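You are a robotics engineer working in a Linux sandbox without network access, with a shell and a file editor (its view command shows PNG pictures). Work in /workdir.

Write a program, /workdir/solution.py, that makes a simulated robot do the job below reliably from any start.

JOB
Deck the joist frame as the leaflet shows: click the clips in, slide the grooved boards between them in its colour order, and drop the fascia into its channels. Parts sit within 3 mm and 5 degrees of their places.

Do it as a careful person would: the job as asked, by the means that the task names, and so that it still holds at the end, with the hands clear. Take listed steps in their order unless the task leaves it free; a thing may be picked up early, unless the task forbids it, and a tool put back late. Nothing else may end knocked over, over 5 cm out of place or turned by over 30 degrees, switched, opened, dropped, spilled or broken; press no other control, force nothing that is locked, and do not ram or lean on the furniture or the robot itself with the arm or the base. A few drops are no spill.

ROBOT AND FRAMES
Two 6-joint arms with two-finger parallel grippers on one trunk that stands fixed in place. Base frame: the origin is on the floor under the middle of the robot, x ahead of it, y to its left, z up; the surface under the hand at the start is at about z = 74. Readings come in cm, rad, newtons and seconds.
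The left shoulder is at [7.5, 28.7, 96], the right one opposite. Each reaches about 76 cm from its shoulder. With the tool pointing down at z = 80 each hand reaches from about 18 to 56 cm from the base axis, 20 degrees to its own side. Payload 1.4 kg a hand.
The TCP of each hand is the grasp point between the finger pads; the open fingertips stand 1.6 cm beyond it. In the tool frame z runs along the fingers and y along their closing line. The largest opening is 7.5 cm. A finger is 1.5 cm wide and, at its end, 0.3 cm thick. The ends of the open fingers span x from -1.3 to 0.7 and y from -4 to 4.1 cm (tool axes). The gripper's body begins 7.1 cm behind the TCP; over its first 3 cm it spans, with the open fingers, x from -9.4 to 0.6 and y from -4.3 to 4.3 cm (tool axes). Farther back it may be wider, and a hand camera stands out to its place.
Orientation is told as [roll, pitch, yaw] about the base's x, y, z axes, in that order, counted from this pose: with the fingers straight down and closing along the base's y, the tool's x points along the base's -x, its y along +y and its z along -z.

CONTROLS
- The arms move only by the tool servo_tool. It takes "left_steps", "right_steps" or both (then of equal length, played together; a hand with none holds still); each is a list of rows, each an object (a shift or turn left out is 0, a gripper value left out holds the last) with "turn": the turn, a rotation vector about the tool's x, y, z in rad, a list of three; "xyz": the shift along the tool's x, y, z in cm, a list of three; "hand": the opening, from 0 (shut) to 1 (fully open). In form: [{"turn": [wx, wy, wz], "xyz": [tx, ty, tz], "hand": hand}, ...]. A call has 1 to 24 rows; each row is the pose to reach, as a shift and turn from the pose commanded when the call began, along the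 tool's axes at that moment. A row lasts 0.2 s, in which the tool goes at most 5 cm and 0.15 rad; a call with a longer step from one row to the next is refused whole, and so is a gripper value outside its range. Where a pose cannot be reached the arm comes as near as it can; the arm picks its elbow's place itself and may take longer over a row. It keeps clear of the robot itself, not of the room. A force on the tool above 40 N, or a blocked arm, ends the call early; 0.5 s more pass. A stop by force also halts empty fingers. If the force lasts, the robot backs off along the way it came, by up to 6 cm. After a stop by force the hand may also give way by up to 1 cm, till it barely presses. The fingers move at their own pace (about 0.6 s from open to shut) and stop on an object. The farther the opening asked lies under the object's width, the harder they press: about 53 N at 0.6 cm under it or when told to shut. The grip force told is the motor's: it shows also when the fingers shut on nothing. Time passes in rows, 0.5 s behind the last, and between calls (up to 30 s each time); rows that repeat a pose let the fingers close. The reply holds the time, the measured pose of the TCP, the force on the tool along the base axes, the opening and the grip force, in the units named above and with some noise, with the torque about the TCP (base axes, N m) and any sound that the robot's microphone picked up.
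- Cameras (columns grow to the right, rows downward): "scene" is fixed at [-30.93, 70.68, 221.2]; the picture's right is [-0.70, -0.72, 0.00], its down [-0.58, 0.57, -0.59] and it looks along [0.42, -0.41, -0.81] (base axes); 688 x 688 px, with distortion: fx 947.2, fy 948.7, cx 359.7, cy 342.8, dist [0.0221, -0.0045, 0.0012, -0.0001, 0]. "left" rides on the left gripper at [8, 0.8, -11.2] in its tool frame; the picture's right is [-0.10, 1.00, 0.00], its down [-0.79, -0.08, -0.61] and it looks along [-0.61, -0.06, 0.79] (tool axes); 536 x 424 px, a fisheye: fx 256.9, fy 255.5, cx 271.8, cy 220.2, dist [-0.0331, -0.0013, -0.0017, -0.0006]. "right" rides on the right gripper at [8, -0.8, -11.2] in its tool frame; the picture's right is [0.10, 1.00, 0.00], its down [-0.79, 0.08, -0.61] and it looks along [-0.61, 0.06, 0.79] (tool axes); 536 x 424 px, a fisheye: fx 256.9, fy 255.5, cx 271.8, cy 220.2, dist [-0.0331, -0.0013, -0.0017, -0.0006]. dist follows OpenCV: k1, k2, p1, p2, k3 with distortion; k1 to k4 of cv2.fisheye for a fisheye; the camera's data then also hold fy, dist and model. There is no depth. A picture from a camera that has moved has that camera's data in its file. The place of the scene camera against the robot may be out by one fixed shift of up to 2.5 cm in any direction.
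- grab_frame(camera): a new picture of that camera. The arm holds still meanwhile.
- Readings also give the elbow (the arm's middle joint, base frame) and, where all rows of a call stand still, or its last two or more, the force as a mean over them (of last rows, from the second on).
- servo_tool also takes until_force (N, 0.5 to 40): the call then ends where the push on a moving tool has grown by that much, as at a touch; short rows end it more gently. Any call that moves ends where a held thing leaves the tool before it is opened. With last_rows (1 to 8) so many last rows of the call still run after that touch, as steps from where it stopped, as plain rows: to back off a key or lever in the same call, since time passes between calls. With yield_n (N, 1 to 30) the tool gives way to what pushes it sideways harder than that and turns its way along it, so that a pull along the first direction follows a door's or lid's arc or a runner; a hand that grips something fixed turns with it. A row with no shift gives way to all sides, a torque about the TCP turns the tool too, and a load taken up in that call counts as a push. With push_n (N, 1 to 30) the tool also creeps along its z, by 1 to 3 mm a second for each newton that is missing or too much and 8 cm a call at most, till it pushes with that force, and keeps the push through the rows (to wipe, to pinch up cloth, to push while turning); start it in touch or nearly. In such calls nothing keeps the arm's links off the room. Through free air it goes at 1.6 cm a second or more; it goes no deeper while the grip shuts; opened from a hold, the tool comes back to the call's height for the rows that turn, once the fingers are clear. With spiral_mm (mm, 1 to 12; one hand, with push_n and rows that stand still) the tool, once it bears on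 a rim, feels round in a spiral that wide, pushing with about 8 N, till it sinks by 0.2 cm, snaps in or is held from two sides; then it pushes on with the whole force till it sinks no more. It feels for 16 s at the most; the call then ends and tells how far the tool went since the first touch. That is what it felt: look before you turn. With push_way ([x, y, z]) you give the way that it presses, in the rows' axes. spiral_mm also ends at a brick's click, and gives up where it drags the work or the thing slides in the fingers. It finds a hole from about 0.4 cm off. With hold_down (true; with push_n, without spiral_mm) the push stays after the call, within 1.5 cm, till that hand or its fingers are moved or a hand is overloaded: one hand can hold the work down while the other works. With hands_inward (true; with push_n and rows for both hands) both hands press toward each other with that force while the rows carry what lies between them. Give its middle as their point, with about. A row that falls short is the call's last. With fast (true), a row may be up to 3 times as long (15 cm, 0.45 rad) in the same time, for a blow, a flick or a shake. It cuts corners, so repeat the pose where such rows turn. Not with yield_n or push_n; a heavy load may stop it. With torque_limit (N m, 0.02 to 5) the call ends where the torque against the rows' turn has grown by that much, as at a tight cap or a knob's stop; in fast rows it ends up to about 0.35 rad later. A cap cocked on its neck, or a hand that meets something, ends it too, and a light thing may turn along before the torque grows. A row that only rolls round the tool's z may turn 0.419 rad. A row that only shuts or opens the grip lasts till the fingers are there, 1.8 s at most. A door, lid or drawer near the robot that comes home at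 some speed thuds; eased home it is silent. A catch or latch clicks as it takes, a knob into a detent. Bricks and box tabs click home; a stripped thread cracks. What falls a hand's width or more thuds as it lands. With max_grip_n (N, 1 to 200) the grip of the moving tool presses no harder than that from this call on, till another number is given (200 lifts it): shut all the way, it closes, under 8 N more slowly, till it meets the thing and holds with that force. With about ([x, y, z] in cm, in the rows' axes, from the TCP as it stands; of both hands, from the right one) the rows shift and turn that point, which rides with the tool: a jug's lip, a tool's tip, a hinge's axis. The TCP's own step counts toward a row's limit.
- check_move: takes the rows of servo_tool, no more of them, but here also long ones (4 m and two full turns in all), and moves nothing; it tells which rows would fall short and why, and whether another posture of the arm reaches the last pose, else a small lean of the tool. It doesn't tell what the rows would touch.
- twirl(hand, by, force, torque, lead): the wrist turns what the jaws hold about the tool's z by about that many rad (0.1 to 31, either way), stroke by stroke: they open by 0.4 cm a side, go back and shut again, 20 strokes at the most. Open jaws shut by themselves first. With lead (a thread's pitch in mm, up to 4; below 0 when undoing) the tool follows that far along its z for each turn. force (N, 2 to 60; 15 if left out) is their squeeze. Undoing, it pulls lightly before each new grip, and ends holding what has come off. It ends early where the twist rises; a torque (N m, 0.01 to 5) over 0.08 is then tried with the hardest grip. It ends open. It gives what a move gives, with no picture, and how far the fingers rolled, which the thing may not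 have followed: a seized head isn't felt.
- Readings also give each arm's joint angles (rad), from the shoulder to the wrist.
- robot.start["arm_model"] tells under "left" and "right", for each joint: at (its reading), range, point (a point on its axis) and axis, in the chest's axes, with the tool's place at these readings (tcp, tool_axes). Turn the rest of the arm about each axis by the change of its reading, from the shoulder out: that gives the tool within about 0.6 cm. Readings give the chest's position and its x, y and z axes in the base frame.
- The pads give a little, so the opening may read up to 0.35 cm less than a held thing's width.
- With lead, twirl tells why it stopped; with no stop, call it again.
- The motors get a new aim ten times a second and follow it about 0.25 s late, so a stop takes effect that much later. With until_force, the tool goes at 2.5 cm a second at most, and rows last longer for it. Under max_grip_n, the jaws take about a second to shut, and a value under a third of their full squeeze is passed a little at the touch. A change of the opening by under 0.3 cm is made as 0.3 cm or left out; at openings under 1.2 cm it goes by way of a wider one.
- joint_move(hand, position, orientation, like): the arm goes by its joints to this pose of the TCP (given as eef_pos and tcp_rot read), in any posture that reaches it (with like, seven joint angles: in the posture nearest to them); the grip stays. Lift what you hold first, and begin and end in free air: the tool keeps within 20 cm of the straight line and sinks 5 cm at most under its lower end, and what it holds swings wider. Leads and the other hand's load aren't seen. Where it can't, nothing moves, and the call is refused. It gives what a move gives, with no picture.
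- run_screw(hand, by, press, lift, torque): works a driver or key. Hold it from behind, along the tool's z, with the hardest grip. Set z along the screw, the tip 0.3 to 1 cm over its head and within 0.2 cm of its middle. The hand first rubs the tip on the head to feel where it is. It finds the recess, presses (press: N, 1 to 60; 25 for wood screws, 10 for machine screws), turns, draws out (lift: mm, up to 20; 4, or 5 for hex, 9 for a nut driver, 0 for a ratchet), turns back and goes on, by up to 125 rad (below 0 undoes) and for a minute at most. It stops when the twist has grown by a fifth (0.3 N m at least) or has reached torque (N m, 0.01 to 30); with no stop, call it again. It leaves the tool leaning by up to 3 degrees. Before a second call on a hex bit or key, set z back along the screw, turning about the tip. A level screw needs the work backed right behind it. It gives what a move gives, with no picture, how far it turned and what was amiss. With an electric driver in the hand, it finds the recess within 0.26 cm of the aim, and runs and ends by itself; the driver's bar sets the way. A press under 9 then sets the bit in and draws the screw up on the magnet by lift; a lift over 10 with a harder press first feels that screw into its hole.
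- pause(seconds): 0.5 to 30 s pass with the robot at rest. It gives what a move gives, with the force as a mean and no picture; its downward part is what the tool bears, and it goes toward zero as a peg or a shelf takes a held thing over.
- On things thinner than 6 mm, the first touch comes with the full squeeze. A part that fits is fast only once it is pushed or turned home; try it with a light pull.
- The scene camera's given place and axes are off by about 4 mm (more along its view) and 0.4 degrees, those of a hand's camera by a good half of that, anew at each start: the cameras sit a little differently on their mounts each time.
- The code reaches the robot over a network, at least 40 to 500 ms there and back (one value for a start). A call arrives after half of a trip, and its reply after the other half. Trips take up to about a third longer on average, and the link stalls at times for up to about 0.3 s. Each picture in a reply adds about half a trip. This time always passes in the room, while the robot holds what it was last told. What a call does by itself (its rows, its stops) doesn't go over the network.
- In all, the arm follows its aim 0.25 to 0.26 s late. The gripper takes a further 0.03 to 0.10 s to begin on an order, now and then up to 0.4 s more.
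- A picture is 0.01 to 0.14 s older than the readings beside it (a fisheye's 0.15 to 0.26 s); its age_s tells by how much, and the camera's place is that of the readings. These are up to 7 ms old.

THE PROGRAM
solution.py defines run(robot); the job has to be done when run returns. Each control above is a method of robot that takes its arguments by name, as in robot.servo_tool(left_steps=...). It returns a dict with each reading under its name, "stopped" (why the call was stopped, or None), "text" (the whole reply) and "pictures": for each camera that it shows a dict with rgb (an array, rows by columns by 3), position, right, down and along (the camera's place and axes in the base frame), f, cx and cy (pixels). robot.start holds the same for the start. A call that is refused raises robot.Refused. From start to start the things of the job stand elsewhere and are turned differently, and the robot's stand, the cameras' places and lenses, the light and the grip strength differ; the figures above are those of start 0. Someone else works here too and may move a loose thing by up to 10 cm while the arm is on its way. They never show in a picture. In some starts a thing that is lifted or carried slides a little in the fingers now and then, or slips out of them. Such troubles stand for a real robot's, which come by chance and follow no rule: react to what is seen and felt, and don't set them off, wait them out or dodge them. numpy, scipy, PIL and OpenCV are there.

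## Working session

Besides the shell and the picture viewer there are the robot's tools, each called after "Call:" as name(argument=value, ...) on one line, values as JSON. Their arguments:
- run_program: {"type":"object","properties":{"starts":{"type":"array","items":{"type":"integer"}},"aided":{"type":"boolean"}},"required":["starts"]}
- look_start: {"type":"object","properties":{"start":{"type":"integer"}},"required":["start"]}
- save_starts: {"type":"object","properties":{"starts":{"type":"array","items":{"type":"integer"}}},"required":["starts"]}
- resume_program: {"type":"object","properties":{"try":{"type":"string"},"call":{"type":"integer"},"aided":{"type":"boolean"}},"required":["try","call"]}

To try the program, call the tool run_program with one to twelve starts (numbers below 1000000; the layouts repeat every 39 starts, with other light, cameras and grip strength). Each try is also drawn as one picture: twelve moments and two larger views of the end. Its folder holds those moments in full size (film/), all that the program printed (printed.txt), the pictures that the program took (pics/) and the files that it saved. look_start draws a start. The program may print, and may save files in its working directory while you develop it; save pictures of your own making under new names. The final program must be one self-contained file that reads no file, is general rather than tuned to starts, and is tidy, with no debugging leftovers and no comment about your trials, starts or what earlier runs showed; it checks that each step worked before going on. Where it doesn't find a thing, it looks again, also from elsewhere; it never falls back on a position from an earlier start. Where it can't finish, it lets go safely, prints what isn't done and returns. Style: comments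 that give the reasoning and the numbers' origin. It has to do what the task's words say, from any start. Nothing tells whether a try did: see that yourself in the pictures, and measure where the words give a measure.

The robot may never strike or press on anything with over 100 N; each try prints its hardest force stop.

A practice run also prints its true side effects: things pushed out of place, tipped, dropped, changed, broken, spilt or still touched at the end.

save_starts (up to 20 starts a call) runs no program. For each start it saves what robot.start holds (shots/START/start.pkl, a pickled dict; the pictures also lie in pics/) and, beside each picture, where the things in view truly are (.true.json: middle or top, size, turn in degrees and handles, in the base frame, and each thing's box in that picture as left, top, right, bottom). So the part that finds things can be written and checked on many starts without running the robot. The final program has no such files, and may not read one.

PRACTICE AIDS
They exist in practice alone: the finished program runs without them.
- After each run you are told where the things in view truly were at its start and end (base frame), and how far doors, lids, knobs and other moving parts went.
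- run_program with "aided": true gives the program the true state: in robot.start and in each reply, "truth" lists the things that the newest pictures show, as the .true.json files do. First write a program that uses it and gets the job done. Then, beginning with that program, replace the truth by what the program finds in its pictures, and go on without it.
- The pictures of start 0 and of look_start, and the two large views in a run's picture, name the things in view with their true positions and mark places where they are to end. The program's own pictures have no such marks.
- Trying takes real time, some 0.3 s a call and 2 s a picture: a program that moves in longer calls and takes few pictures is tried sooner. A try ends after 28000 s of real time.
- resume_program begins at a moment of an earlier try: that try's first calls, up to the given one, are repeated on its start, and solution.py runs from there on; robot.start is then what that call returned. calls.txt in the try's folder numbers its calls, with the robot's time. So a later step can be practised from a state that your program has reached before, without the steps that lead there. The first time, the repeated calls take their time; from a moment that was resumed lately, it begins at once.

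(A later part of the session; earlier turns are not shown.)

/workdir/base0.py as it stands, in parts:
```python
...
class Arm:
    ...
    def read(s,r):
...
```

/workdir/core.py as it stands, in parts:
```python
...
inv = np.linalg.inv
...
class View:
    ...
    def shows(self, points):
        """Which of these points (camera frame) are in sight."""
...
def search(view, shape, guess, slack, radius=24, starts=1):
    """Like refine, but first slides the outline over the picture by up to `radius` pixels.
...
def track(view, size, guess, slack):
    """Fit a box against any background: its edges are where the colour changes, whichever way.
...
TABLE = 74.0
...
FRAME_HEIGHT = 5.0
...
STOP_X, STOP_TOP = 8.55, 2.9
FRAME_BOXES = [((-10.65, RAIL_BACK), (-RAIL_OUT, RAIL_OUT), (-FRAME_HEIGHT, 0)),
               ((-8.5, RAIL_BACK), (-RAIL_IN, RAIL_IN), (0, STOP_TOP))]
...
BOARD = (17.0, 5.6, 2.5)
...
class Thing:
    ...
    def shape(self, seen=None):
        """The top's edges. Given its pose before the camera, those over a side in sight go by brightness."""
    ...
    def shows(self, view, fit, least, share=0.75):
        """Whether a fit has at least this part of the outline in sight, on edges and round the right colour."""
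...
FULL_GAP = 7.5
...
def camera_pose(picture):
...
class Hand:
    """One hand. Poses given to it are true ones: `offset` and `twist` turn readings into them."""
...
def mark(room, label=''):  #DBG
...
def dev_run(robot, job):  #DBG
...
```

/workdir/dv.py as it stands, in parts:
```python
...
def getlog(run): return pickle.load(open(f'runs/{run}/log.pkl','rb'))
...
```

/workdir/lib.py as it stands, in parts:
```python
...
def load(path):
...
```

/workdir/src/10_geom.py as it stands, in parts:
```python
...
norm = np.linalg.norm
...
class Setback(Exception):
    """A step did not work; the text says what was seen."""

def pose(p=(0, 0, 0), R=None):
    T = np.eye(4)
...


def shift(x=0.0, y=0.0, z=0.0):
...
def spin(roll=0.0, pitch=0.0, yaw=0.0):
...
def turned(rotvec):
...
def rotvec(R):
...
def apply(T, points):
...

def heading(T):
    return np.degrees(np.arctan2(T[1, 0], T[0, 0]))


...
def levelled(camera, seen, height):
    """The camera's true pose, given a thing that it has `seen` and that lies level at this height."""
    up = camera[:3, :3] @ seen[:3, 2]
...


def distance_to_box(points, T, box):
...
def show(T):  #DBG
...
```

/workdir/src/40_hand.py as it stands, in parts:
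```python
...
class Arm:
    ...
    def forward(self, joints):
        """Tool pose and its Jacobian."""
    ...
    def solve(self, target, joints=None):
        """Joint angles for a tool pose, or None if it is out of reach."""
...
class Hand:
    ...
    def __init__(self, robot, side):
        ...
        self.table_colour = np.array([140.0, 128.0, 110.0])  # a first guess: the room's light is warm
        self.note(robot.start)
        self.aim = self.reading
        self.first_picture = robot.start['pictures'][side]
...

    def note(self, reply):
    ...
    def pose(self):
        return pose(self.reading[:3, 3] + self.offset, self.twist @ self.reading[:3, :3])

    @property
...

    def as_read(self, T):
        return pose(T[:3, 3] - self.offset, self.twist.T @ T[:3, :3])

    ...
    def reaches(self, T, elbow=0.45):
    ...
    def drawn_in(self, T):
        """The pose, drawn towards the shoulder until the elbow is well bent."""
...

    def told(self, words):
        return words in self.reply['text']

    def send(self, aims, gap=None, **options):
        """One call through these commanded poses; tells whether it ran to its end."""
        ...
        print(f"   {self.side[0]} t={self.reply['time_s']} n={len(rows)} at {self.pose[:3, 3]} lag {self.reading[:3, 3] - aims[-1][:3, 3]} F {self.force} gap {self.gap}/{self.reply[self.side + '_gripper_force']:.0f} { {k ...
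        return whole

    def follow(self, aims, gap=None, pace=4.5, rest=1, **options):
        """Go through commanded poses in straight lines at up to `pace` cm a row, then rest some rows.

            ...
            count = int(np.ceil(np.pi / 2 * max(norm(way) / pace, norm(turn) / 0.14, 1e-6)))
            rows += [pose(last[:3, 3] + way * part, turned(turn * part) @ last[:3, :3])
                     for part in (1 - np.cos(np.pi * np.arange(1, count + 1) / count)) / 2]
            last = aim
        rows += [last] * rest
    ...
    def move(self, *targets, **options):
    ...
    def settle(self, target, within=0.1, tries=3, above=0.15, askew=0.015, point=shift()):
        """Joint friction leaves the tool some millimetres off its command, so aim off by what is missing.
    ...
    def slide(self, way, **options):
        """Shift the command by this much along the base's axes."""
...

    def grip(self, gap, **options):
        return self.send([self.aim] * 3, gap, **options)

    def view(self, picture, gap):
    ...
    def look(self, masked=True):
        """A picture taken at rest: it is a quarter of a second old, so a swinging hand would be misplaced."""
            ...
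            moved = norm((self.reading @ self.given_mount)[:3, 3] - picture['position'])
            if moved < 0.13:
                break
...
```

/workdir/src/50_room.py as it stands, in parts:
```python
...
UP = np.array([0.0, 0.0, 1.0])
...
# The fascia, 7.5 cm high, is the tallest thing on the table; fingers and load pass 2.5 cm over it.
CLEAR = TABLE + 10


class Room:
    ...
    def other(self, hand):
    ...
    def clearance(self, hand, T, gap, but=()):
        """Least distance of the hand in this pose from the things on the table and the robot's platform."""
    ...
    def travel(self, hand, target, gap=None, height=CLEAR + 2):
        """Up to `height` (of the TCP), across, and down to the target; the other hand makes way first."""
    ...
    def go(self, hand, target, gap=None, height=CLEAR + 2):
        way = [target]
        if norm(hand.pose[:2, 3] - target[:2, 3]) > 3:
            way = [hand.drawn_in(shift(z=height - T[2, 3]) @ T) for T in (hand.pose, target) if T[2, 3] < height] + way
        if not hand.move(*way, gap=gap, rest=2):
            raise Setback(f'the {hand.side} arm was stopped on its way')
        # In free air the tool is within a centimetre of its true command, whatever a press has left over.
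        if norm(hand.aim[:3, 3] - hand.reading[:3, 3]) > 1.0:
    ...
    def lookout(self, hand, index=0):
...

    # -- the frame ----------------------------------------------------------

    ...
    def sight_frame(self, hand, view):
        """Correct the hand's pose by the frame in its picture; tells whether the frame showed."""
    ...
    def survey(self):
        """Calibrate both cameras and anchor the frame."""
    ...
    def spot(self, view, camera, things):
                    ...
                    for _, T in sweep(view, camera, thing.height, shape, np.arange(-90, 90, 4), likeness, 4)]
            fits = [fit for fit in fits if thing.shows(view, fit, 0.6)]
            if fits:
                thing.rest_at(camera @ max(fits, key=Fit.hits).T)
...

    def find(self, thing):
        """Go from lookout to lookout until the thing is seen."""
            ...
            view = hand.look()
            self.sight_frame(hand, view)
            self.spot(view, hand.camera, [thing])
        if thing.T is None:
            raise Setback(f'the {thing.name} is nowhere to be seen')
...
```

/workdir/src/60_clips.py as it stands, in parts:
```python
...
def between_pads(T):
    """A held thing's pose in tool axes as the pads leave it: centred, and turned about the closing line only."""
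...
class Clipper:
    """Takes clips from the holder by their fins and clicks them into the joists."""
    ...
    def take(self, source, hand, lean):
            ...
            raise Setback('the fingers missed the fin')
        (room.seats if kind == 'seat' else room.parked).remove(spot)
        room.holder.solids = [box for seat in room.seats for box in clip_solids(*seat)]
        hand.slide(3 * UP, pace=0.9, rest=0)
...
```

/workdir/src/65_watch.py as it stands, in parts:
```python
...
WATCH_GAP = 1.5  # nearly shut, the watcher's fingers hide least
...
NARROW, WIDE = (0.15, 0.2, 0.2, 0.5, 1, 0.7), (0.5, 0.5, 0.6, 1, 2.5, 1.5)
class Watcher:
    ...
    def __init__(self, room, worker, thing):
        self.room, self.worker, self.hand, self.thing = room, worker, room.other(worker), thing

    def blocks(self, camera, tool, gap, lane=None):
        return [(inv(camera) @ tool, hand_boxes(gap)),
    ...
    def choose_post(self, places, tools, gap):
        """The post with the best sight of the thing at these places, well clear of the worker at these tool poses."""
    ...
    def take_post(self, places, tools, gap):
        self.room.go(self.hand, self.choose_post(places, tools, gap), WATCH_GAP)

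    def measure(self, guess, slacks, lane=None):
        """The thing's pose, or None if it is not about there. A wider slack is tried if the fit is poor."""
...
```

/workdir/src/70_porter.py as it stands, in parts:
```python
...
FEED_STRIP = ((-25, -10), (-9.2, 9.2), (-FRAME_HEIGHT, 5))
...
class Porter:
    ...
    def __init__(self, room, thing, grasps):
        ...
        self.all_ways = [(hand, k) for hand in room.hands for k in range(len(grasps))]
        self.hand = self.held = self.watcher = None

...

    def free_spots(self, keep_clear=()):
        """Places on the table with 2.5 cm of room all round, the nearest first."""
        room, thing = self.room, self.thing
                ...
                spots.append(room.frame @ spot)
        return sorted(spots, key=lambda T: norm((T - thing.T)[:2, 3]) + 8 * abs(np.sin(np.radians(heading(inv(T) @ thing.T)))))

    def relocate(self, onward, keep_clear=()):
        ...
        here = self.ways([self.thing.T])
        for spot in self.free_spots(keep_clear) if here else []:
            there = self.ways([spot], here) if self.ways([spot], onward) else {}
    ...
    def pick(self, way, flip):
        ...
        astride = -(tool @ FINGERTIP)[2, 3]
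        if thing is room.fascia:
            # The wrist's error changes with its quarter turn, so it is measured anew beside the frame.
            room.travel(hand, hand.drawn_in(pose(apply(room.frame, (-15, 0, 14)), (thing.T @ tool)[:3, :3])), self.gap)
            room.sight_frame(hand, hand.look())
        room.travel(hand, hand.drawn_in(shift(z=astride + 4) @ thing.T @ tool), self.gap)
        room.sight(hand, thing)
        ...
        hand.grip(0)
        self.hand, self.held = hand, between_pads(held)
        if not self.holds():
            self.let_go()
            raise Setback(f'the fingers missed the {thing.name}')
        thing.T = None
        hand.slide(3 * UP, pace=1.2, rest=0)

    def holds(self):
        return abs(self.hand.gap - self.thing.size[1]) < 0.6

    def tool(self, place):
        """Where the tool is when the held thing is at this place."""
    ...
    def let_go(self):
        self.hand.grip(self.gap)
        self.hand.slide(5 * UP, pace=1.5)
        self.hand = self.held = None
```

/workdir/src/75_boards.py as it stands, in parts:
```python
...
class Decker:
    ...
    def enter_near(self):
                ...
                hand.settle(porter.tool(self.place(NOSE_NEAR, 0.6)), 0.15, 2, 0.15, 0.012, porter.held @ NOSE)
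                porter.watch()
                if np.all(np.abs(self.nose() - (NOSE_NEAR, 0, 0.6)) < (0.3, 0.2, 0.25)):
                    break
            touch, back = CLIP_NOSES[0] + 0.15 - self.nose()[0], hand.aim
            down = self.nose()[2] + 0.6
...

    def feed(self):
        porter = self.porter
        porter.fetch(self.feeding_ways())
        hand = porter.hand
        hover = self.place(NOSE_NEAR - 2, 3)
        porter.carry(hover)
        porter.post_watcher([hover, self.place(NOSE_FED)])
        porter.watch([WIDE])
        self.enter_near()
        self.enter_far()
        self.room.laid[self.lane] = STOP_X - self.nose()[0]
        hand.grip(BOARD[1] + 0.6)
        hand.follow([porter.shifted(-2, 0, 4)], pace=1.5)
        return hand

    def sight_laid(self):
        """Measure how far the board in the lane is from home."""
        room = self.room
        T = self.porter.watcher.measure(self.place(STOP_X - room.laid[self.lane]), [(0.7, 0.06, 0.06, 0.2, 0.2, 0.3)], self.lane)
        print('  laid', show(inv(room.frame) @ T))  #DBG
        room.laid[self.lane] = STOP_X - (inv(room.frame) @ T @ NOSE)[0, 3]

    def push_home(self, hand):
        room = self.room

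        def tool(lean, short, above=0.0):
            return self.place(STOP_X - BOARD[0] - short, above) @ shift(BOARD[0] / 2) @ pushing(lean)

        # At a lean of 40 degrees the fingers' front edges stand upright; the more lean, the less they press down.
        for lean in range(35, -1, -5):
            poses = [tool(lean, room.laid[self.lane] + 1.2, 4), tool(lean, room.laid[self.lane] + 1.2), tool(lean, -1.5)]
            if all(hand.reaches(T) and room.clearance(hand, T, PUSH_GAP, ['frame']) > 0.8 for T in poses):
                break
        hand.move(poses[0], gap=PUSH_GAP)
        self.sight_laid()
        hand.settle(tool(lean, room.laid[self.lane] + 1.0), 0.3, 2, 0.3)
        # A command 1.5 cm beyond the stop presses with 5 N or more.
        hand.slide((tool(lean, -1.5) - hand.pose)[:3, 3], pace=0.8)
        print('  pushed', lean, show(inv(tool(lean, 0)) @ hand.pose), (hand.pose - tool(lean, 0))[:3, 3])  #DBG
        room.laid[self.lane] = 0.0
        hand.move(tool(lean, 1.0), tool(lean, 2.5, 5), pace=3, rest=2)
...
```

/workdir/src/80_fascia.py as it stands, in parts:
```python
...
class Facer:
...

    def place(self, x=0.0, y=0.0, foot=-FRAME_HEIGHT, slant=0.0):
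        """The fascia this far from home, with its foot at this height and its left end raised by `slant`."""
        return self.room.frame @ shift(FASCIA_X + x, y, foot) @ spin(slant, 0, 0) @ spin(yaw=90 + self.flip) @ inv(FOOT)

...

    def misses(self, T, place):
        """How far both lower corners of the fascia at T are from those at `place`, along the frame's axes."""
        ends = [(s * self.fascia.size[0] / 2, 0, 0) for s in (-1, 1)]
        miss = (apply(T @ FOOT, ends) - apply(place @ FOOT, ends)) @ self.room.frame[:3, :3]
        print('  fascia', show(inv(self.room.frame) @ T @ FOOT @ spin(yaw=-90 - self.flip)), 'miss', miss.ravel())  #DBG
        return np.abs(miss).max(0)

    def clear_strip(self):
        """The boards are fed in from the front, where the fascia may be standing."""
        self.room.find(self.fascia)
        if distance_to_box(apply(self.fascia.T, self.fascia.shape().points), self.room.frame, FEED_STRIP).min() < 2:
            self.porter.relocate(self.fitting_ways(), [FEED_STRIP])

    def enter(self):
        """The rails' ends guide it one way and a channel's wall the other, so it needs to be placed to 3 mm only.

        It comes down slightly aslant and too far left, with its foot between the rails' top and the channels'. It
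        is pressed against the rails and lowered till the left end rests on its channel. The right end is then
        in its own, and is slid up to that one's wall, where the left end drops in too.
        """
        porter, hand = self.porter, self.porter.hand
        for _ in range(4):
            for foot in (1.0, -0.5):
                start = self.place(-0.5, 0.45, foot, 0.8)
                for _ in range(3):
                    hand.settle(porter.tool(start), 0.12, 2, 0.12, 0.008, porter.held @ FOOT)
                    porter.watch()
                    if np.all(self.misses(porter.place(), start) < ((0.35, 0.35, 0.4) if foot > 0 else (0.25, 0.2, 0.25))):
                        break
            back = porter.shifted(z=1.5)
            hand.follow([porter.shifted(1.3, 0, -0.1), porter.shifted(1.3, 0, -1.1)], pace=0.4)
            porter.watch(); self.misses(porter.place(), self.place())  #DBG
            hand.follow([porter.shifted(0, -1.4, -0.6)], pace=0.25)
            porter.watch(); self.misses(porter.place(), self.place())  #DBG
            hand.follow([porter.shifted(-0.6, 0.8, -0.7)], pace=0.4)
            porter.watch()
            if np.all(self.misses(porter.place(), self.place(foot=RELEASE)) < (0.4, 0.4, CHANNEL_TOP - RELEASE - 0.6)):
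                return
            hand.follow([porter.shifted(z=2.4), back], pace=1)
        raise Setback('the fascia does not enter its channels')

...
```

```bash
cd /workdir; cat > last.sh <<'E'
#!/bin/bash
# trace of run dir prefix $1 (newest by default), cut to $2 columns
d=$(ls -d /workdir/runs/${1}* | tail -1); cut -c1-${2:-190} $d/trace.txt
E
./last.sh 019_start3 400 | grep -B3 -A1 'stopped\|reach' | head -12;  ./last.sh 019_start10 130 | sed -n '/^FETCH/,$p' | grep -v '^   pic\|^   frame' | head -75
```

```text
   grey board 0.55/134 like 0.99
spotted grey board [47.05 27.83 76.5 ] [0.   0.   8.12]
FETCH fascia right 3 (0.0, 0) (0.0, 0)
   r t=12.0 n=18 at [28.85 -0.73 94.69] lag [ 0.51 -5.99  1.69] F [-1.6 -4.4 -1.3] gap 3.6/0  ['right hand out of reach, approached as far as the arm can: row 12 (row 12: joint 6 at its end (1 is at the shoulder); short by 1.5 cm and 0.052 rad)']
Traceback (most recent call last):
--
    self.go(hand, target, gap, height)
    ~~~~~~~^^^^^^^^^^^^^^^^^^^^^^^^^^^
  File "solution.py", line 844, in go
    raise Setback(f'the {hand.side} arm was stopped on its way')
<run_path>.Setback: the right arm was stopped on its way
FETCH fascia right 6 (1.5, 180) (np.float64(2.431814022180059), 0)
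   r t=16.4 n=20 at [43.45  4.92 93.18] lag [ 0.17 -0.15  0.18] F [-1.3 -0.2  0.4] gap 3.61/0  
   swinging 0.1499034227717183
   swinging 0.14573058152431922
   swinging 0.14605473937357039
   r t=24.6 n=13 at [ 35.24 -22.72  87.14] lag [ 0.07  0.05 -0.05] F [ 0.5  0.  -1.4] gap 3.61/0  
   swinging 0.1329126120996345
   swinging 0.1329126120996345
   fascia 0.70/105 like 0.77
   at [ 34.95 -22.67  81.5 ] [ 0.    0.   93.09] twist [ 1.28 -0.43  2.69]
   r t=30.1 n=5 at [ 34.97 -22.86  84.44] lag [0.06 0.14 0.21] F [0.  0.  0.6] gap 3.61/0  
   swinging 0.1498895753895907
   swinging 0.1498895753895907
   swinging 0.1438648596822212
   fascia 0.83/115 like 0.77
   at [ 34.95 -22.58  81.5 ] [ 0.    0.   93.46] twist [ 1.57 -0.31  2.96]
   r t=37.1 n=5 at [ 35.02 -22.99  81.15] lag [0.11 0.01 0.18] F [-0.3  0.   0.4] gap 3.61/0  
  grasp off [-0.14 -0.04 -0.03] [-0.21 -0.67 -0.23]
   r t=38.6 n=3 at [ 34.97 -22.99  81.1 ] lag [0.06 0.01 0.13] F [-0.3 -0.2  1.1] gap 1.57/51  
   r t=40.2 n=4 at [ 34.6  -23.05  83.46] lag [-0.31 -0.05 -0.51] F [-0.1  0.  -3. ] gap 1.57/51  
   r t=44.3 n=17 at [47.2   4.4  89.45] lag [-0.19 -0.24 -0.7 ] F [ 0.7  1.  -1.8] gap 1.57/51  
POST 0.180 apart 5.5 [-10.  15.  17.] lean 20 yaw 0
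   l t=49.5 n=9 at [48.2  20.11 96.05] lag [-0.13  0.06  0.05] F [ 3.8 -2.   1.6] gap 1.46/0  
   watch 0.93/153 off [-0.81 -0.14 -0.52] [-0.01  1.92  0.66]
   r t=51.7 n=4 at [48.21  5.65 87.78] lag [-0.23 -0.38 -0.61] F [-0.2  0.7 -1.4] gap 1.57/52  
   r t=52.8 n=2 at [48.25  5.79 87.65] lag [-0.22 -0.41 -0.65] F [-1.  -1.  -2.7] gap 1.57/52  
   watch 0.94/157 off [-0.12 -0.01 -0.13] [-0.5   0.13  0.12]
  fascia [-9.81  0.28  0.83] [ 0.38 -0.64 -0.12] miss [ 0.06 -0.17 -0.08  0.12 -0.17 -0.26]
   r t=54.8 n=3 at [48.21  5.88 86.24] lag [-0.26 -0.43 -0.74] F [-2.1 -0.1 -2.1] gap 1.57/52  
   watch 0.96/151 off [0.04 0.11 0.06] [-0.07 -0.24  0.06]
  fascia [-10.05   0.46  -0.53] [ 0.81  0.03 -0.16] miss [-0.19  0.01 -0.03 -0.11  0.01 -0.02]
   r t=58.4 n=11 at [49.17  6.13 85.49] lag [-0.6  -0.18 -0.39] F [1.  1.  0.4] gap 1.57/50  
   watch 0.88/152 off [ 0.09  0.07 -0.2 ] [-0.41 -0.02 -0.01]
  fascia [-9.18  0.84 -1.48] [1.08 0.19 0.08] miss [0.24 0.85 3.28 0.2  0.84 3.76]
   r t=62.0 n=11 at [49.17  5.47 85.01] lag [-0.59  0.56 -0.27] F [ 1.6  2.1 -0.5] gap 1.57/51  
   watch 0.93/157 off [0.09 0.05 0.2 ] [ 0.37 -0.24 -0.1 ]
  fascia [-9.31  0.55 -1.76] [3.1  0.84 0.13] miss [0.11 0.57 2.55 0.07 0.53 3.94]
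   r t=64.6 n=6 at [48.93  5.77 84.9 ] lag [-0.24  0.06  0.32] F [ 0.6 -0.8  1.8] gap 1.57/51  
   watch 0.95/149 off [-0.3  -0.21  0.04] [-0.37 -0.32 -0.01]
  fascia [-9.24  0.63 -1.85] [3.7  0.13 0.16] miss [0.19 0.65 0.03 0.12 0.6  1.68]
   r t=67.7 n=8 at [48.14  5.82 86.85] lag [-0.33 -0.49 -1.63] F [ 0.4  0.2 -2.3] gap 1.57/51  
   r t=68.8 n=2 at [48.47  6.17 88.72] lag [-0.11 -0.31 -0.64] F [-1.5 -0.6 -1.6] gap 1.57/51  
   r t=70.2 n=3 at [48.22  5.89 87.87] lag [-0.15 -0.41 -0.5 ] F [ 0.6  1.2 -2.6] gap 1.57/51  
   watch 0.97/159 off [ 0.03  0.04 -0.03] [0.33 0.38 0.08]
  fascia [-10.     0.31   1.11] [ 0.27  0.11 -0.18] miss [-0.14 -0.14  0.23 -0.06 -0.14 -0.01]
   r t=72.2 n=3 at [48.25  5.86 86.26] lag [-0.2 -0.5 -0.5] F [ 1.5  0.2 -0.9] gap 1.57/51  
   r t=73.3 n=2 at [48.2   5.85 85.83] lag [-0.3  -0.61 -0.93] F [ 0.4  0.7 -1.4] gap 1.57/51  
   watch 0.94/149 off [ 0.13  0.07 -0.01] [0.22 0.06 0.07]
  fascia [-10.13   0.45  -0.94] [0.56 0.46 0.22] miss [-0.18 -0.01 -0.39 -0.28 -0.   -0.5 ]
   r t=75.1 n=2 at [48.26  5.93 86.04] lag [-0.4  -0.5  -1.17] F [-0.2  1.  -2. ] gap 1.57/51  
   r t=76.2 n=2 at [48.48  5.93 86.65] lag [-0.31 -0.38 -0.79] F [ 4.6  3.1 -2.5] gap 1.57/51  
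   watch 0.92/156 off [ 0.06  0.06 -0.1 ] [-0.07  0.2  -0.03]
  fascia [-9.81  0.64 -0.22] [ 0.98 -0.3  -0.02] miss [0.09 0.2  0.24 0.1  0.19 0.32]
   r t=78.0 n=2 at [48.23  5.74 85.91] lag [-0.47 -0.38 -1.25] F [ 1.8  1.5 -1. ] gap 1.57/50  
   r t=79.2 n=2 at [48.62  5.91 87.06] lag [-0.31 -0.26 -0.57] F [-1.4 -0.8 -2.6] gap 1.57/51  
   watch 0.91/162 off [ 0.05 -0.02  0.07] [ 0.04  0.18 -0.13]
  fascia [-9.63  0.67  0.26] [ 0.97 -0.5  -0.2 ] miss [0.23 0.22 0.72 0.32 0.22 0.8 ]
   r t=82.7 n=11 at [50.    6.01 86.85] lag [-0.23 -0.16  0.32] F [2.2 2.1 2.2] gap 1.57/51  
   watch 0.90/156 off [-0.07  0.18  0.16] [-0.32 -0.05  0.21]
  fascia [-8.36  0.72  0.21] [ 1.13 -0.96 -0.03] miss [1.03 0.72 4.95 1.04 0.72 5.46]
   r t=86.4 n=11 at [50.19  5.02 86.73] lag [-0.03  0.25  0.8 ] F [1.9 2.8 2.7] gap 1.57/51  
   watch 0.87/155 off [ 0.15 -0.06  0.09] [ 0.09  1.56 -0.38]
  fascia [-7.98 -0.21  0.18] [ 0.48 -1.94 -0.45] miss [ 1.32 -0.21  5.07  1.51 -0.21  5.29]
   r t=88.9 n=6 at [49.95  5.31 86.58] lag [ 0.32 -0.26  1.35] F [ 0.5 -0.3  3.5] gap 1.57/51  
   watch 0.85/149 off [-0.26 -0.19  0.1 ] [-0.14  0.69 -0.06]
  fascia [-7.99 -0.23  0.13] [ 0.08 -2.37 -0.43] miss [ 1.32 -0.23  2.81  1.51 -0.23  2.85]
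   r t=92.1 n=8 at [48.73  5.87 88.05] lag [-0.2  -0.3  -1.08] F [-0.6 -0.5 -2.2] gap 1.57/52  
   r t=93.2 n=2 at [48.29  5.85 87.24] lag [-0.25 -0.35 -1.3 ] F [ 2.1  1.7 -2.1] gap 1.57/51  
   r t=94.4 n=2 at [48.29  5.88 87.42] lag [-0.31 -0.37 -1.35] F [ 7.2  4.2 -1.4] gap 1.57/51  
   watch 0.98/162 off [ 0.14  0.12 -0.78] [0.17 0.05 0.1 ]
  fascia [-10.07   0.57   0.17] [ 0.73  0.03 -0.04] miss [-0.18  0.12 -0.81 -0.16  0.12 -0.84]
   r t=96.3 n=2 at [48.41  5.81 88.35] lag [-0.36 -0.32 -1.25] F [-0.7 -0.3 -2.6] gap 1.57/51  
   watch 0.98/164 off [ 0.07 -0.04  0.05] [ 0.09  0.01 -0.02]
  fascia [-9.9   0.59  1.15] [ 0.83 -0.02 -0.16] miss [-0.04  0.14  0.14  0.03  0.14  0.16]
   r t=98.2 n=3 at [48.32  5.62 86.69] lag [-0.45 -0.37 -1.25] F [ 1.2  0.8 -1.1] gap 1.57/51  
```

```bash
cd /workdir && ./last.sh 019_start10 130 | grep '^   frame' | head -8; ./last.sh 019_start10 130 | grep -v '^   pic\|^   frame' | tail -14; python - <<'E'
from dv import *
for r in ('019_start10','019_start3'):
  for l in getlog(r)[:10]:
    M=inv(l['reading'])@camera_pose(l['picture']); print(l['side'],M[:3,3].round(3),l['picture'].get('age_s'))
import pickle
for i in (10,3,4,5,6):
    class R: start=pickle.load(open(f'shots/{i}/start.pkl','rb'))
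    print(i,[Hand(R,s).given_mount[:3,3] for s in ('left','right')])
print(np.degrees(Hand(R,'left').arm.limits))
E
```

```text
   frame 0.99/214 offset [ 0.51 -0.64 -0.31] twist [-0.43  0.64  3.34]
   frame 0.88/325 offset [0.22 0.61 0.01] twist [ 1.28 -0.43  2.69]
   frame 0.82/315 offset [0.29 0.36 0.14] twist [ 1.57 -0.31  2.96]
   frame 0.99/163 offset [ 0.08 -0.33  0.39] twist [-2.53 -4.06  0.33]
   frame 0.99/126 offset [-0.05 -0.38  0.28] twist [-2.47 -4.47  0.42]
   frame 0.98/133 offset [-0.08 -0.4   0.33] twist [-2.39 -4.44  0.43]
   frame 1.00/103 offset [-0.13 -0.46  0.15] twist [-2.32 -4.85  0.47]
   frame 1.00/125 offset [-0.09 -0.42  0.33] twist [-2.38 -4.42  0.44]
   watch 0.91/164 off [-0.28 -0.06 -0.09] [ 0.28 -0.03  0.09]
  fascia [-9.06  0.34 -0.41] [ 1.27  0.93 -0.35] miss [0.26 0.34 4.3  0.42 0.34 4.87]
   r t=106.9 n=11 at [49.25  4.91 85.28] lag [-0.94  0.24 -0.97] F [ 1.4  1.4 -0.9] gap 1.57/51  
   watch 0.94/160 off [0.36 0.05 0.07] [-0.23 -0.06 -0.3 ]
  fascia [-9.32 -0.04 -1.9 ] [2.51 1.74 0.04] miss [ 0.08 -0.02  2.54  0.09 -0.05  3.66]
   r t=109.5 n=6 at [48.91  5.27 84.44] lag [-0.69 -0.2  -1.11] F [-4.3 -3.3 -1.8] gap 1.57/51  
   watch 0.90/154 off [-0.24 -0.11  0.18] [-0.21 -0.13 -0.01]
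  fascia [-9.41  0.02 -2.58] [2.15 0.79 0.15] miss [ 0.02  0.03 -0.36 -0.04  0.01  0.6 ]
   r t=111.8 n=3 at [49.37  5.45 84.93] lag [-0.23 -0.02 -0.62] F [ 1.1  0.7 -1. ] gap 2.35/0  
   r t=114.0 n=7 at [49.57  5.62 90.6 ] lag [-0.03  0.15  0.05] F [-2.1 -1.1 -0.3] gap 2.35/0  
   watch 0.82/213 off [-0.01  0.16  0.05] [-1.33 -0.43  0.27]
  fascia [-9.39  0.05 -4.95] [ 0.43 -1.33  0.26] miss [ 0.07  0.05 -0.04 -0.05  0.05  0.15]
   l t=117.3 n=9 at [ 31.26  26.99 102.01] lag [ 0.26 -0.01  0.01] F [-0.3 -0.9 -0.2] gap 1.46/0  
   r t=122.0 n=20 at [ 31.2  -26.79 101.94] lag [ 0.2   0.21 -0.06] F [ 0.5  0.7 -0.3] gap 2.35/0  
left [  7.95   0.74 -11.17] 0.167
left [  7.95   0.74 -11.17] 0.156
right [  8.    -0.8  -11.26] 0.225
right [  8.    -0.8  -11.26] 0.204
right [  7.95  -0.69 -11.26] 0.228
right [  7.97  -0.7  -11.23] 0.211
right [  7.94  -0.7  -11.22] 0.219
left [  7.98   0.7  -11.15] 0.153
left [  7.98   0.69 -11.15] 0.171
left [  7.98   0.69 -11.15] 0.155
left [  7.97   0.77 -11.19] 0.195
left [  7.97   0.77 -11.19] 0.195
right [  7.95  -0.74 -11.22] 0.181
right [  7.95  -0.74 -11.22] 0.181
10 [array([  7.97,   0.73, -11.16]), array([  8.02,  -0.81, -11.24])]
3 [array([  7.97,   0.77, -11.18]), array([  7.93,  -0.68, -11.2 ])]
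4 [array([  7.92,   0.79, -11.15]), array([  7.98,  -0.84, -11.24])]
5 [array([  7.96,   0.82, -11.16]), array([  7.89,  -0.82, -11.27])]
6 [array([  7.97,   0.8 , -11.17]), array([  7.91,  -0.7 , -11.25])]
[[-148.  -88.    2.  -88.    2. -118.]
 [ 173.  118.  175.   88.  178.  118.]]
```

```bash
cd /workdir && python - <<'E'
def sub(path,a,b,n=1):
    s=open(path).read(); assert s.count(a)>=1,(path,a); open(path,'w').write(s.replace(a,b) if n==0 else s.replace(a,b,n))
H='src/40_hand.py'
sub(H,"if moved < 0.13:","if moved < 0.22:")
sub(H,"        self.note(robot.start)\n","        self.load = None  # the width of what it holds\n        self.note(robot.start)\n")
sub(H,"""        return whole

""","""        if self.load and self.gap < 0.55 * self.load:
            self.load = None
            raise Slip(f'what the {self.side} hand held has slipped out')
        return whole

""")
sub(H,"""    def told(self, words):""","""    def detour(self, start, end):
        \"\"\"Poses to pass on the way, if a straight line would run a joint into its stop: those of a move by the joints.\"\"\"
        first, last = (self.arm.solve(self.as_read(T)) for T in (start, end))
        joints, parts = first, np.arange(1, 6) / 6
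        for part in parts:
            if joints is not None:
                joints = self.arm.solve(self.as_read(between(start, end, part)), joints)
        if first is None or last is None or (joints is not None and np.abs(joints - last).max() < 1):
            return []
        vias = [self.pose @ inv(self.reading) @ self.arm.forward(first + part * (last - first))[0] for part in parts]
        print('   DETOUR')  #DBG
        return [pose((*T[:2, 3], between(start, end, part)[2, 3]), T[:3, :3]) for T, part in zip(vias, parts)]

    def told(self, words):""")
sub(H,"""            rows += [pose(last[:3, 3] + way * part, turned(turn * part) @ last[:3, :3])
                     for part in (1 - np.cos(np.pi * np.arange(1, count + 1) / count)) / 2]
""","""            rows += [between(last, aim, part) for part in (1 - np.cos(np.pi * np.arange(1, count + 1) / count)) / 2]
""")
sub(H,"vias = [self.pose @ inv(self.reading) @ self.arm.forward(first + part * (last - first))[0] for part in parts]",
      "vias = [self.as_true(self.arm.forward(first + part * (last - first))[0]) for part in parts]")
sub(H,"""        return pose(self.reading[:3, 3] + self.offset, self.twist @ self.reading[:3, :3])
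""","""        return self.as_true(self.reading)
""")
sub(H,"""    def as_read(self, T):""","""    def as_true(self, T):
        return pose(T[:3, 3] + self.offset, self.twist @ T[:3, :3])

    def as_read(self, T):""")
sub(H,"""    def grip(self, gap, **options):
        return self.send([self.aim] * 3, gap, **options)
""","""    def grip(self, gap):
        self.load = None
        self.send([self.aim] * 3, gap)
""")
G='src/10_geom.py'
sub(G,'''def pose(p=''','''class Slip(Setback):
    """A held thing has left the fingers."""


def pose(p=''')
sub(G,'''def heading(T):''','''def between(A, B, part):
    return pose(A[:3, 3] + part * (B - A)[:3, 3], turned(part * rotvec(B[:3, :3] @ A[:3, :3].T)) @ A[:3, :3])


def heading(T):''')
R='src/50_room.py'
sub(R,"""        way = [target]
        if norm(hand.pose[:2, 3] - target[:2, 3]) > 3:
            way = [hand.drawn_in(shift(z=height - T[2, 3]) @ T) for T in (hand.pose, target) if T[2, 3] < height] + way
""","""        way = [target]
        if norm(hand.pose[:2, 3] - target[:2, 3]) > 3 or norm(rotvec(inv(hand.pose) @ target)) > 0.5:
            up, over = (hand.drawn_in(shift(z=height - T[2, 3]) @ T) if T[2, 3] < height else None for T in (hand.pose, target))
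            way = [up, *hand.detour(hand.pose if up is None else up, target if over is None else over), over, target]
            way = [T for T in way if T is not None]
""")
sub(R,"""    # -- the frame ----""","""    def withdraw(self, gap=None):
        \"\"\"Both hands to their lookouts, the higher one first.\"\"\"
        for hand in sorted(self.hands, key=lambda hand: -hand.pose[2, 3]):
            if norm((hand.pose - self.lookout(hand))[:3]) > 1.2:
                self.go(hand, self.lookout(hand))
            if gap is not None and abs(hand.gap - gap) > 0.5:
                hand.grip(gap)

    # -- the frame ----""")
sub(R,"""            self.sight_frame(hand, view)
            fit = track(view, thing.size, inv(hand.camera) @ thing.T, (3, 1, 0.03, 0.1, 0.1, 3))
""","""            slack = (3, 1, 0.1, 0.5, 0.5, 3) if self.sight_frame(hand, view) else (3, 1, 0.4, 2, 2, 3)
            fit = track(view, thing.size, inv(hand.camera) @ thing.T, slack)
""")
sub(R,"""            fits = [fit for fit in fits if thing.shows(view, fit, 0.6)]
""","""            fits = [fit for fit in fits if distance_to_box((camera @ fit.T)[:3, 3], self.frame, TABLE_TOP) == 0 and
                    thing.shows(view, fit, 0.6)]
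""")
sub(R,"""    def find(self, thing):""","""    def review(self):
        \"\"\"Somebody else works here too: see from the lookouts whether the loose things are still where they were.\"\"\"
        self.withdraw(FULL_GAP)
        views = [(hand, hand.look()) for hand in self.hands]
        views = [(hand.camera, view) for hand, view in views if self.sight_frame(hand, view)]
        for thing in self.loose:
            shares = []
            for camera, view in views if thing.T is not None else []:
                view.blocks = [(inv(camera) @ self.frame, FRAME_BOXES)]
                view.blocks += [(inv(camera) @ other.T, [other.box]) for other in self.loose if other is not thing and other.T is not None]
                fit = search(view, thing.shape(inv(camera) @ thing.T), inv(camera) @ thing.T, (0.5, 0.5, 0.2, 1, 1, 2), 6)
                if fit.count > 0.5 * len(thing.shape().points):
                    shares.append(fit.share)
            print('   review', thing.name, np.array(shares))  #DBG
            if shares and max(shares) < 0.55:
                thing.T = None
        for camera, view in views:
            view.blocks = []
            self.spot(view, camera, [thing for thing in self.loose if thing.T is None])

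    def find(self, thing):""")
sub(R,"CLEAR = TABLE + 10\n","CLEAR = TABLE + 10\nTABLE_TOP = ((-30, 24), (-52, 41), (-8, 6))  # in frame axes; what lies further off belongs to other work\n")
P='src/70_porter.py'
s=open(P).read()
i=s.index("        if thing is room.fascia:\n"); j=s.index("        room.travel(hand, hand.drawn_in(shift(z=astride + 4)")
open(P,'w').write(s[:i]+s[j:])
sub(P,"""        if not self.holds():
            self.let_go()
            raise Setback(f'the fingers missed the {thing.name}')
        thing.T = None
""","""        thing.T = None
        if abs(hand.gap - thing.size[1]) > 0.6:
            self.let_go()
            raise Setback(f'the fingers missed the {thing.name}')
        hand.load = thing.size[1]
""")
sub(P,"""    def holds(self):
        return abs(self.hand.gap - self.thing.size[1]) < 0.6

""","")
sub(P,"""    def free_spots(self, keep_clear=()):
        \"\"\"Places on the table with 2.5 cm of room all round, the nearest first.\"\"\"""","""    def free_spots(self, near, keep_clear=()):
        \"\"\"Places on the table with 2.5 cm of room all round, the nearest first.\"\"\"""")
sub(P,"norm((T - thing.T)[:2, 3]) + 8 * abs(np.sin(np.radians(heading(inv(T) @ thing.T))))","norm((T - near)[:2, 3]) + 8 * abs(np.sin(np.radians(heading(inv(T) @ near))))")
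sub(P,"self.free_spots(keep_clear) if here","self.free_spots(self.thing.T, keep_clear) if here")
sub(P,"""        self.hand.slide(5 * UP, pace=1.5)
        self.hand = self.held = None
""","""        self.hand.slide(5 * UP, pace=1.5)

    def unload(self):
        \"\"\"After a setback: set down what is still in the hand, on the nearest free spot.\"\"\"
        if self.hand and self.hand.load:
            self.hand.slide(3 * UP, pace=1.2)
            for spot in self.free_spots(self.place()):
                for flip, (_, _) in [(way[1], way) for way in self.ways([spot], [self.way]).values()]:
                    return self.put(spot @ spin(yaw=flip))
""")
sub(P,"""                for flip, (_, _) in [(way[1], way) for way in self.ways([spot], [self.way]).values()]:
""","""                for _, flip in self.ways([spot], [self.way]).values():
""")
sub(P,"self.hand, self.held = hand, between_pads(held)","self.way, self.hand, self.held = way, hand, between_pads(held)")
sub(P,"self.hand = self.held = self.watcher = None","self.way = self.hand = self.held = self.watcher = None")
C='src/60_clips.py'
sub(C,"        (room.seats if kind == 'seat' else room.parked).remove(spot)\n","        hand.load = hand.gap\n        (room.seats if kind == 'seat' else room.parked).remove(spot)\n")

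B='src/75_boards.py'
s=open(B).read()
i=s.index("    def feed(self):")
s=s[:i]+'''    def feed(self):
        room, porter = self.room, self.porter
        porter.fetch(self.feeding_ways())
        hand, hover = porter.hand, self.place(NOSE_NEAR - 2, 3)
        porter.carry(hover)
        porter.post_watcher([hover, self.place(NOSE_FED)])
        porter.watch([WIDE])
        try:
            self.enter_near()
            self.enter_far()
        except Setback:
            if hand.load:
                hand.follow([porter.shifted(NOSE_NEAR - 3 - self.nose()[0])], pace=1.5)
            raise
        room.laid[self.lane] = STOP_X - self.nose()[0]
        room.loose.remove(self.board)
        hand.grip(BOARD[1] + 0.6)
        hand.follow([porter.shifted(-2, 0, 4)], pace=1.5)

    def sight_laid(self):
        """Measure how far the board in the lane is from home."""
        room, slack = self.room, (0.06, 0.06, 0.2, 0.2, 0.3)
        T = self.porter.watcher.measure(self.place(STOP_X - room.laid[self.lane]), [(0.4, *slack), (2, *slack)], self.lane)
        if T is None:
            raise Setback(f'the {self.board.name} does not show in its lane')
        print('  laid', show(inv(room.frame) @ T))  #DBG
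        room.laid[self.lane] = STOP_X - (inv(room.frame) @ T @ NOSE)[0, 3]

    def push_home(self):
        room, hand = self.room, self.porter.hand

        def tool(short, above=0.0):
            return self.place(STOP_X - BOARD[0] - short, above) @ shift(BOARD[0] / 2) @ pushing(lean)

        # At a lean of 40 degrees the fingers' front edges stand upright; the more lean, the less they press down.
        for lean in range(35, -1, -5):
            poses = [tool(room.laid[self.lane] + 1.2, 4), tool(room.laid[self.lane] + 1.2), tool(-1.5)]
            if all(hand.reaches(T) and room.clearance(hand, T, PUSH_GAP, ['frame']) > 0.8 for T in poses):
                break
        room.go(hand, poses[0], PUSH_GAP, height=0)
        self.sight_laid()
        # A command 1.5 cm beyond the stop presses with 5 N or more.
        for beyond in (1.5, 3, 5):
            hand.settle(tool(room.laid[self.lane] + 1.0), 0.3, 2, 0.3)
            hand.slide((tool(-beyond) - hand.pose)[:3, 3], pace=0.8)
            room.laid[self.lane] = max(0.0, (inv(room.frame) @ (tool(0) - hand.pose))[0, 3])
            hand.move(tool(room.laid[self.lane] + 1.0), tool(room.laid[self.lane] + 2, 4), pace=3, rest=2)
            self.sight_laid()
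            if room.laid[self.lane] < 0.15:
                return
        raise Setback(f'the {self.board.name} stops short of the back stop')

    def lay(self):
        if self.lane not in self.room.laid:
            self.room.review()
            Facer(self.room).clear_strip()
            self.feed()
        else:
            self.room.withdraw()
            self.porter.watcher.return_to_post()
        self.push_home()


'''
s=s.replace("""                porter.watch()
                miss = pose(""","""                porter.watch()
                if self.nose()[2] > 1.2:
                    raise Setback(f'the {self.board.name} rides on top of the wings')
                miss = pose(""")
open(B,'w').write(s)
W='src/65_watch.py'
sub(W,"""        self.room.go(self.hand, self.choose_post(places, tools, gap), WATCH_GAP)
""","""        self.post = self.choose_post(places, tools, gap)
        self.return_to_post()

    def return_to_post(self):
        self.room.go(self.hand, self.post, WATCH_GAP)
""")
sub(W,"room.other(worker), thing\n","room.other(worker), thing\n        self.post = None\n")

F='src/80_fascia.py'
s=open(F).read()
i=s.index("    def misses(")
s=s[:i]+'''    def misses(self, T, place):
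        """How far the fascia's two lower corners at T are from those at `place`, at most, along the frame's axes."""
        ends = [(s * self.fascia.size[0] / 2, 0, 0) for s in (-1, 1)]
        miss = (apply(T @ FOOT, ends) - apply(place @ FOOT, ends)) @ self.room.frame[:3, :3]
        print('  fascia', show(inv(self.room.frame) @ T @ FOOT @ spin(yaw=-90 - self.flip)), 'miss', miss.ravel())  #DBG
        return np.abs(miss).max(0)

    def foot(self):
        return (inv(self.room.frame) @ self.porter.place() @ FOOT)[:3, 3] - (FASCIA_X, 0, 0)

    def clear_strip(self):
        """The boards are fed in from the front, where the fascia may be standing."""
        self.room.find(self.fascia)
        if distance_to_box(apply(self.fascia.T, self.fascia.shape().points), self.room.frame, FEED_STRIP).min() < 2:
            try:
                self.porter.relocate(self.fitting_ways(), [FEED_STRIP])
            finally:
                self.porter.unload()

    def line_up(self):
        """Bring the foot between the rails' top and the channels', 3 mm before its place; tells whether it got there.

        The arm swallows 7 mm of any turn from going up to going down, so the last steps all go down.
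        """
        porter, hand, high = self.porter, self.porter.hand, self.place(-0.4, 0, 2.0)
        for _ in range(3):
            hand.settle(porter.tool(high), 0.15, 2, 0.6, 0.006, porter.held @ FOOT)
            porter.watch()
            if np.all(self.misses(porter.place(), self.place(-0.4, 0, self.foot()[2])) < (0.2, 0.25, 0.15)):
                break
        for foot in (0.7, -0.3, -0.3):
            hand.follow([porter.shifted(*((-0.3, 0, foot) - self.foot()))], pace=0.5)
            porter.watch()
            if self.foot()[2] < -0.05:
                break
        return np.all(self.misses(porter.place(), self.place(-0.3, 0, -0.5)) < (0.3, 0.3, 0.55))

    def enter(self):
        """Lean it lightly on the rails' ends, which guide it one way, and rock it the other while it sinks."""
        porter, hand = self.porter, self.porter.hand
        for _ in range(5):
            if self.line_up():
                x, y, z = -self.foot() + (0.35, 0, CHANNEL_TOP - 1.1)
                hand.send([porter.shifted(x * min(1, row / 3), y + 0.55 * np.sin(max(0, row - 4) * np.pi / 4), z * row / 24)
                           for row in range(1, 25)])
                porter.watch()
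                if np.all(self.misses(porter.place(), self.place(foot=RELEASE)) < (0.4, 0.4, CHANNEL_TOP - RELEASE - 0.3)):
                    return hand.follow([porter.shifted(-0.2, 0, RELEASE - self.foot()[2])], pace=0.4)
            hand.follow([porter.shifted(-0.3, 0, 0.6), porter.shifted(-0.5, 0, 3.0 - self.foot()[2])], pace=1)
            porter.watch()
        raise Setback('the fascia does not enter its channels')

    def fit(self):
        room, porter = self.room, self.porter
        room.review()
        self.flip = porter.fetch(self.fitting_ways())
        hand, hover = porter.hand, self.place(-1.5, 0, 4)
        porter.carry(hover)
        porter.post_watcher([hover, self.place(foot=RELEASE)])
        porter.watch([(1.2, 0.5, 0.6, 1.5, 2.5, 1.5)])
        self.enter()
        hand.grip(self.fascia.size[1] + 0.8)
        hand.slide(5 * UP, pace=1.5)
        T = porter.watcher.measure(self.place(), [(0.1, 0.1, 0.2, 0.5, 0.5, 0.3), (0.1, 0.1, 1.2, 0.5, 3, 0.3)])
        if T is None or self.misses(T, self.place()).max() > 0.3:
            raise Setback('the fascia is not home')


'''
s=s.replace("foot=-FRAME_HEIGHT, slant=0.0):","foot=-FRAME_HEIGHT):").replace(" at this height and its left end raised by `slant`."," at this height.").replace(" @ spin(slant, 0, 0)","")
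open(F,'w').write(s)
E
cat > src/85_job.py <<'E'
# ---------------------------------------------------------------------------
# The job
# ---------------------------------------------------------------------------

def persist(room, step, porter=None, tries=4):
    """Try a step several times, with empty hands after each setback; tells whether it worked."""
    for _ in range(tries):
        try:
            step()
            return True
        except (Setback, room.left.robot.Refused) as setback:
            print(f'Setback: {setback}.')
            print('!', room.left.reply['time_s'], room.right.reply['time_s'], setback)  #DBG
            if porter:
                porter.unload()
    return False


def work(room):
    deckers = [Decker(room, board, lane) for board, lane in zip((room.grey, room.beige, room.red), LANES)]
    facer = Facer(room)
    steps = [('finding the frame', room.survey, None), ('the clips', Clipper(room).fill, None)]
    steps += [(f'the {decker.board.name}', decker.lay, decker.porter) for decker in deckers]
    steps += [('the fascia', facer.fit, facer.porter)]
    while steps and persist(room, *steps[0][1:]):
        mark(room, steps[0][0])  #DBG
        steps.pop(0)
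    room.withdraw()
    print('Not done: ' + ', '.join(step[0] for step in steps) + '.' if steps else 'The deck is done.')
    print('!', [step[0] for step in steps])  #DBG


E
cat > x7.py <<'E'
def job(room):
    room.survey()
    f=Facer(room); persist(room,f.fit,f.porter); room.withdraw()
def run(robot): dev_run(robot,job)
E
echo 'def run(robot): dev_run(robot,work)' > x8.py
./build.sh x7.py
```

```text
(no output)
```

Call:
run_program(starts=[3,11])

```text
start 3: the program ran to its end; ended at 86 s after 56 calls; force stops 0; side effects: none; picture: runs/020_start3/film.png
truly, at the start (base frame, cm): grey grooved board middle [47.0, 27.7, 75.2], turned -82.0 degrees; beige grooved board middle [51.9, 38.5, 75.2], turned -93.0 degrees; red grooved board middle [25.1, 28.2, 75.2], turned -22.0 degrees; white fascia board middle [23.6, -23.0, 77.7], turned -80.0 degrees; black deck clip middle [33.1, -13.5, 76.6], turned -86.0 degrees; black deck clip middle [33.3, -17.2, 76.6], turned -86.0 degrees; black deck clip middle [33.6, -21.0, 76.6], turned -86.0 degrees; black deck clip middle [33.9, -24.8, 76.6], turned -86.0 degrees; black deck clip middle [38.1, -13.1, 76.6], turned -86.0 degrees; black deck clip middle [38.3, -16.9, 76.6], turned -86.0 degrees; black deck clip middle [38.6, -20.7, 76.6], turned -86.0 degrees; black deck clip middle [38.9, -24.5, 76.6], turned -86.0 degrees; clip holder middle [36.0, -19.0, 75.0], turned -86.0 degrees; deck leaflet middle [67.2, -4.3, 87.3], turned -89.0 degrees
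truly, at the end (base frame, cm): grey grooved board middle [47.0, 27.7, 75.2], turned -82.0 degrees; beige grooved board middle [51.9, 38.5, 75.2], turned -93.0 degrees; red grooved board middle [25.1, 28.2, 75.2], turned -22.0 degrees; white fascia board middle [23.0, -23.3, 77.7], turned -79.0 degrees; black deck clip middle [33.1, -13.5, 76.6], turned -86.0 degrees; black deck clip middle [33.3, -17.2, 76.6], turned -86.0 degrees; black deck clip middle [33.6, -21.0, 76.6], turned -86.0 degrees; black deck clip middle [33.9, -24.8, 76.6], turned -86.0 degrees; black deck clip middle [38.1, -13.1, 76.6], turned -86.0 degrees; black deck clip middle [38.3, -16.9, 76.6], turned -86.0 degrees; black deck clip middle [38.6, -20.7, 76.6], turned -86.0 degrees; black deck clip middle [38.9, -24.5, 76.6], turned -86.0 degrees; clip holder middle [36.0, -19.0, 75.0], turned -86.0 degrees; orange border piece middle [37.2, 53.9, 75.1], turned -1.0 degrees; folded blue t-shirt middle [34.7, -60.2, 77.1], turned -89.0 degrees; folded blue t-shirt middle [35.0, -59.8, 75.0], turned -91.0 degrees
! 2.6 20.0 the fascia is not where it was
! 2.6 43.7 what the right hand held has slipped out
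! 2.6 61.5 the fascia is not where it was
! 2.6 81.3 the fascia is not where it was
 25 pics 88s

start 11: the program ran to its end; ended at 169 s after 89 calls; force stops 0; side effects: none; picture: runs/020_start11/film.png
truly, at the start (base frame, cm): grey grooved board middle [63.3, 19.1, 75.2], turned -89.0 degrees; beige grooved board middle [62.1, 28.2, 75.2], turned -77.0 degrees; red grooved board middle [40.1, 16.9, 75.2], turned 21.0 degrees; white fascia board middle [38.4, -32.1, 77.7], turned -67.0 degrees; black deck clip middle [51.4, -29.6, 76.6], turned -88.0 degrees; black deck clip middle [51.5, -33.4, 76.6], turned -88.0 degrees; black deck clip middle [51.6, -37.2, 76.6], turned -88.0 degrees; black deck clip middle [51.7, -41.0, 76.6], turned -88.0 degrees; black deck clip middle [56.4, -29.5, 76.6], turned -88.0 degrees; black deck clip middle [56.5, -33.3, 76.6], turned -88.0 degrees; black deck clip middle [56.6, -37.1, 76.6], turned -88.0 degrees; black deck clip middle [56.7, -40.9, 76.6], turned -88.0 degrees; folded blue t-shirt middle [49.8, -70.2, 77.1], turned -89.0 degrees; folded blue t-shirt middle [50.1, -69.8, 75.0], turned -91.0 degrees
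truly, at the end (base frame, cm): grey grooved board middle [63.3, 19.1, 75.2], turned -89.0 degrees; beige grooved board middle [62.1, 28.2, 75.2], turned -77.0 degrees; red grooved board middle [40.1, 16.9, 75.2], turned 21.0 degrees; white fascia board middle [43.3, -15.3, 77.7], turned 90.0 degrees; black deck clip middle [51.4, -29.6, 76.6], turned -88.0 degrees; black deck clip middle [51.5, -33.4, 76.6], turned -88.0 degrees; black deck clip middle [51.6, -37.2, 76.6], turned -88.0 degrees; black deck clip middle [51.7, -41.0, 76.6], turned -88.0 degrees; black deck clip middle [56.4, -29.5, 76.6], turned -88.0 degrees; black deck clip middle [56.5, -33.3, 76.6], turned -88.0 degrees; black deck clip middle [56.6, -37.1, 76.6], turned -88.0 degrees; black deck clip middle [56.7, -40.9, 76.6], turned -88.0 degrees; clip holder middle [54.0, -35.2, 75.0], turned -88.0 degrees; orange border piece middle [52.2, 43.9, 75.1], turned -1.0 degrees; brown border piece middle [52.2, 50.5, 75.1], turned 1.0 degrees
! 42.3 36.8 the fascia does not show in the fingers
! 59.3 76.2 the fascia is not where it was
! 122.7 106.1 the fascia is nowhere to be seen
! 165.7 149.0 the fascia is nowhere to be seen
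 38 pics 150s
```

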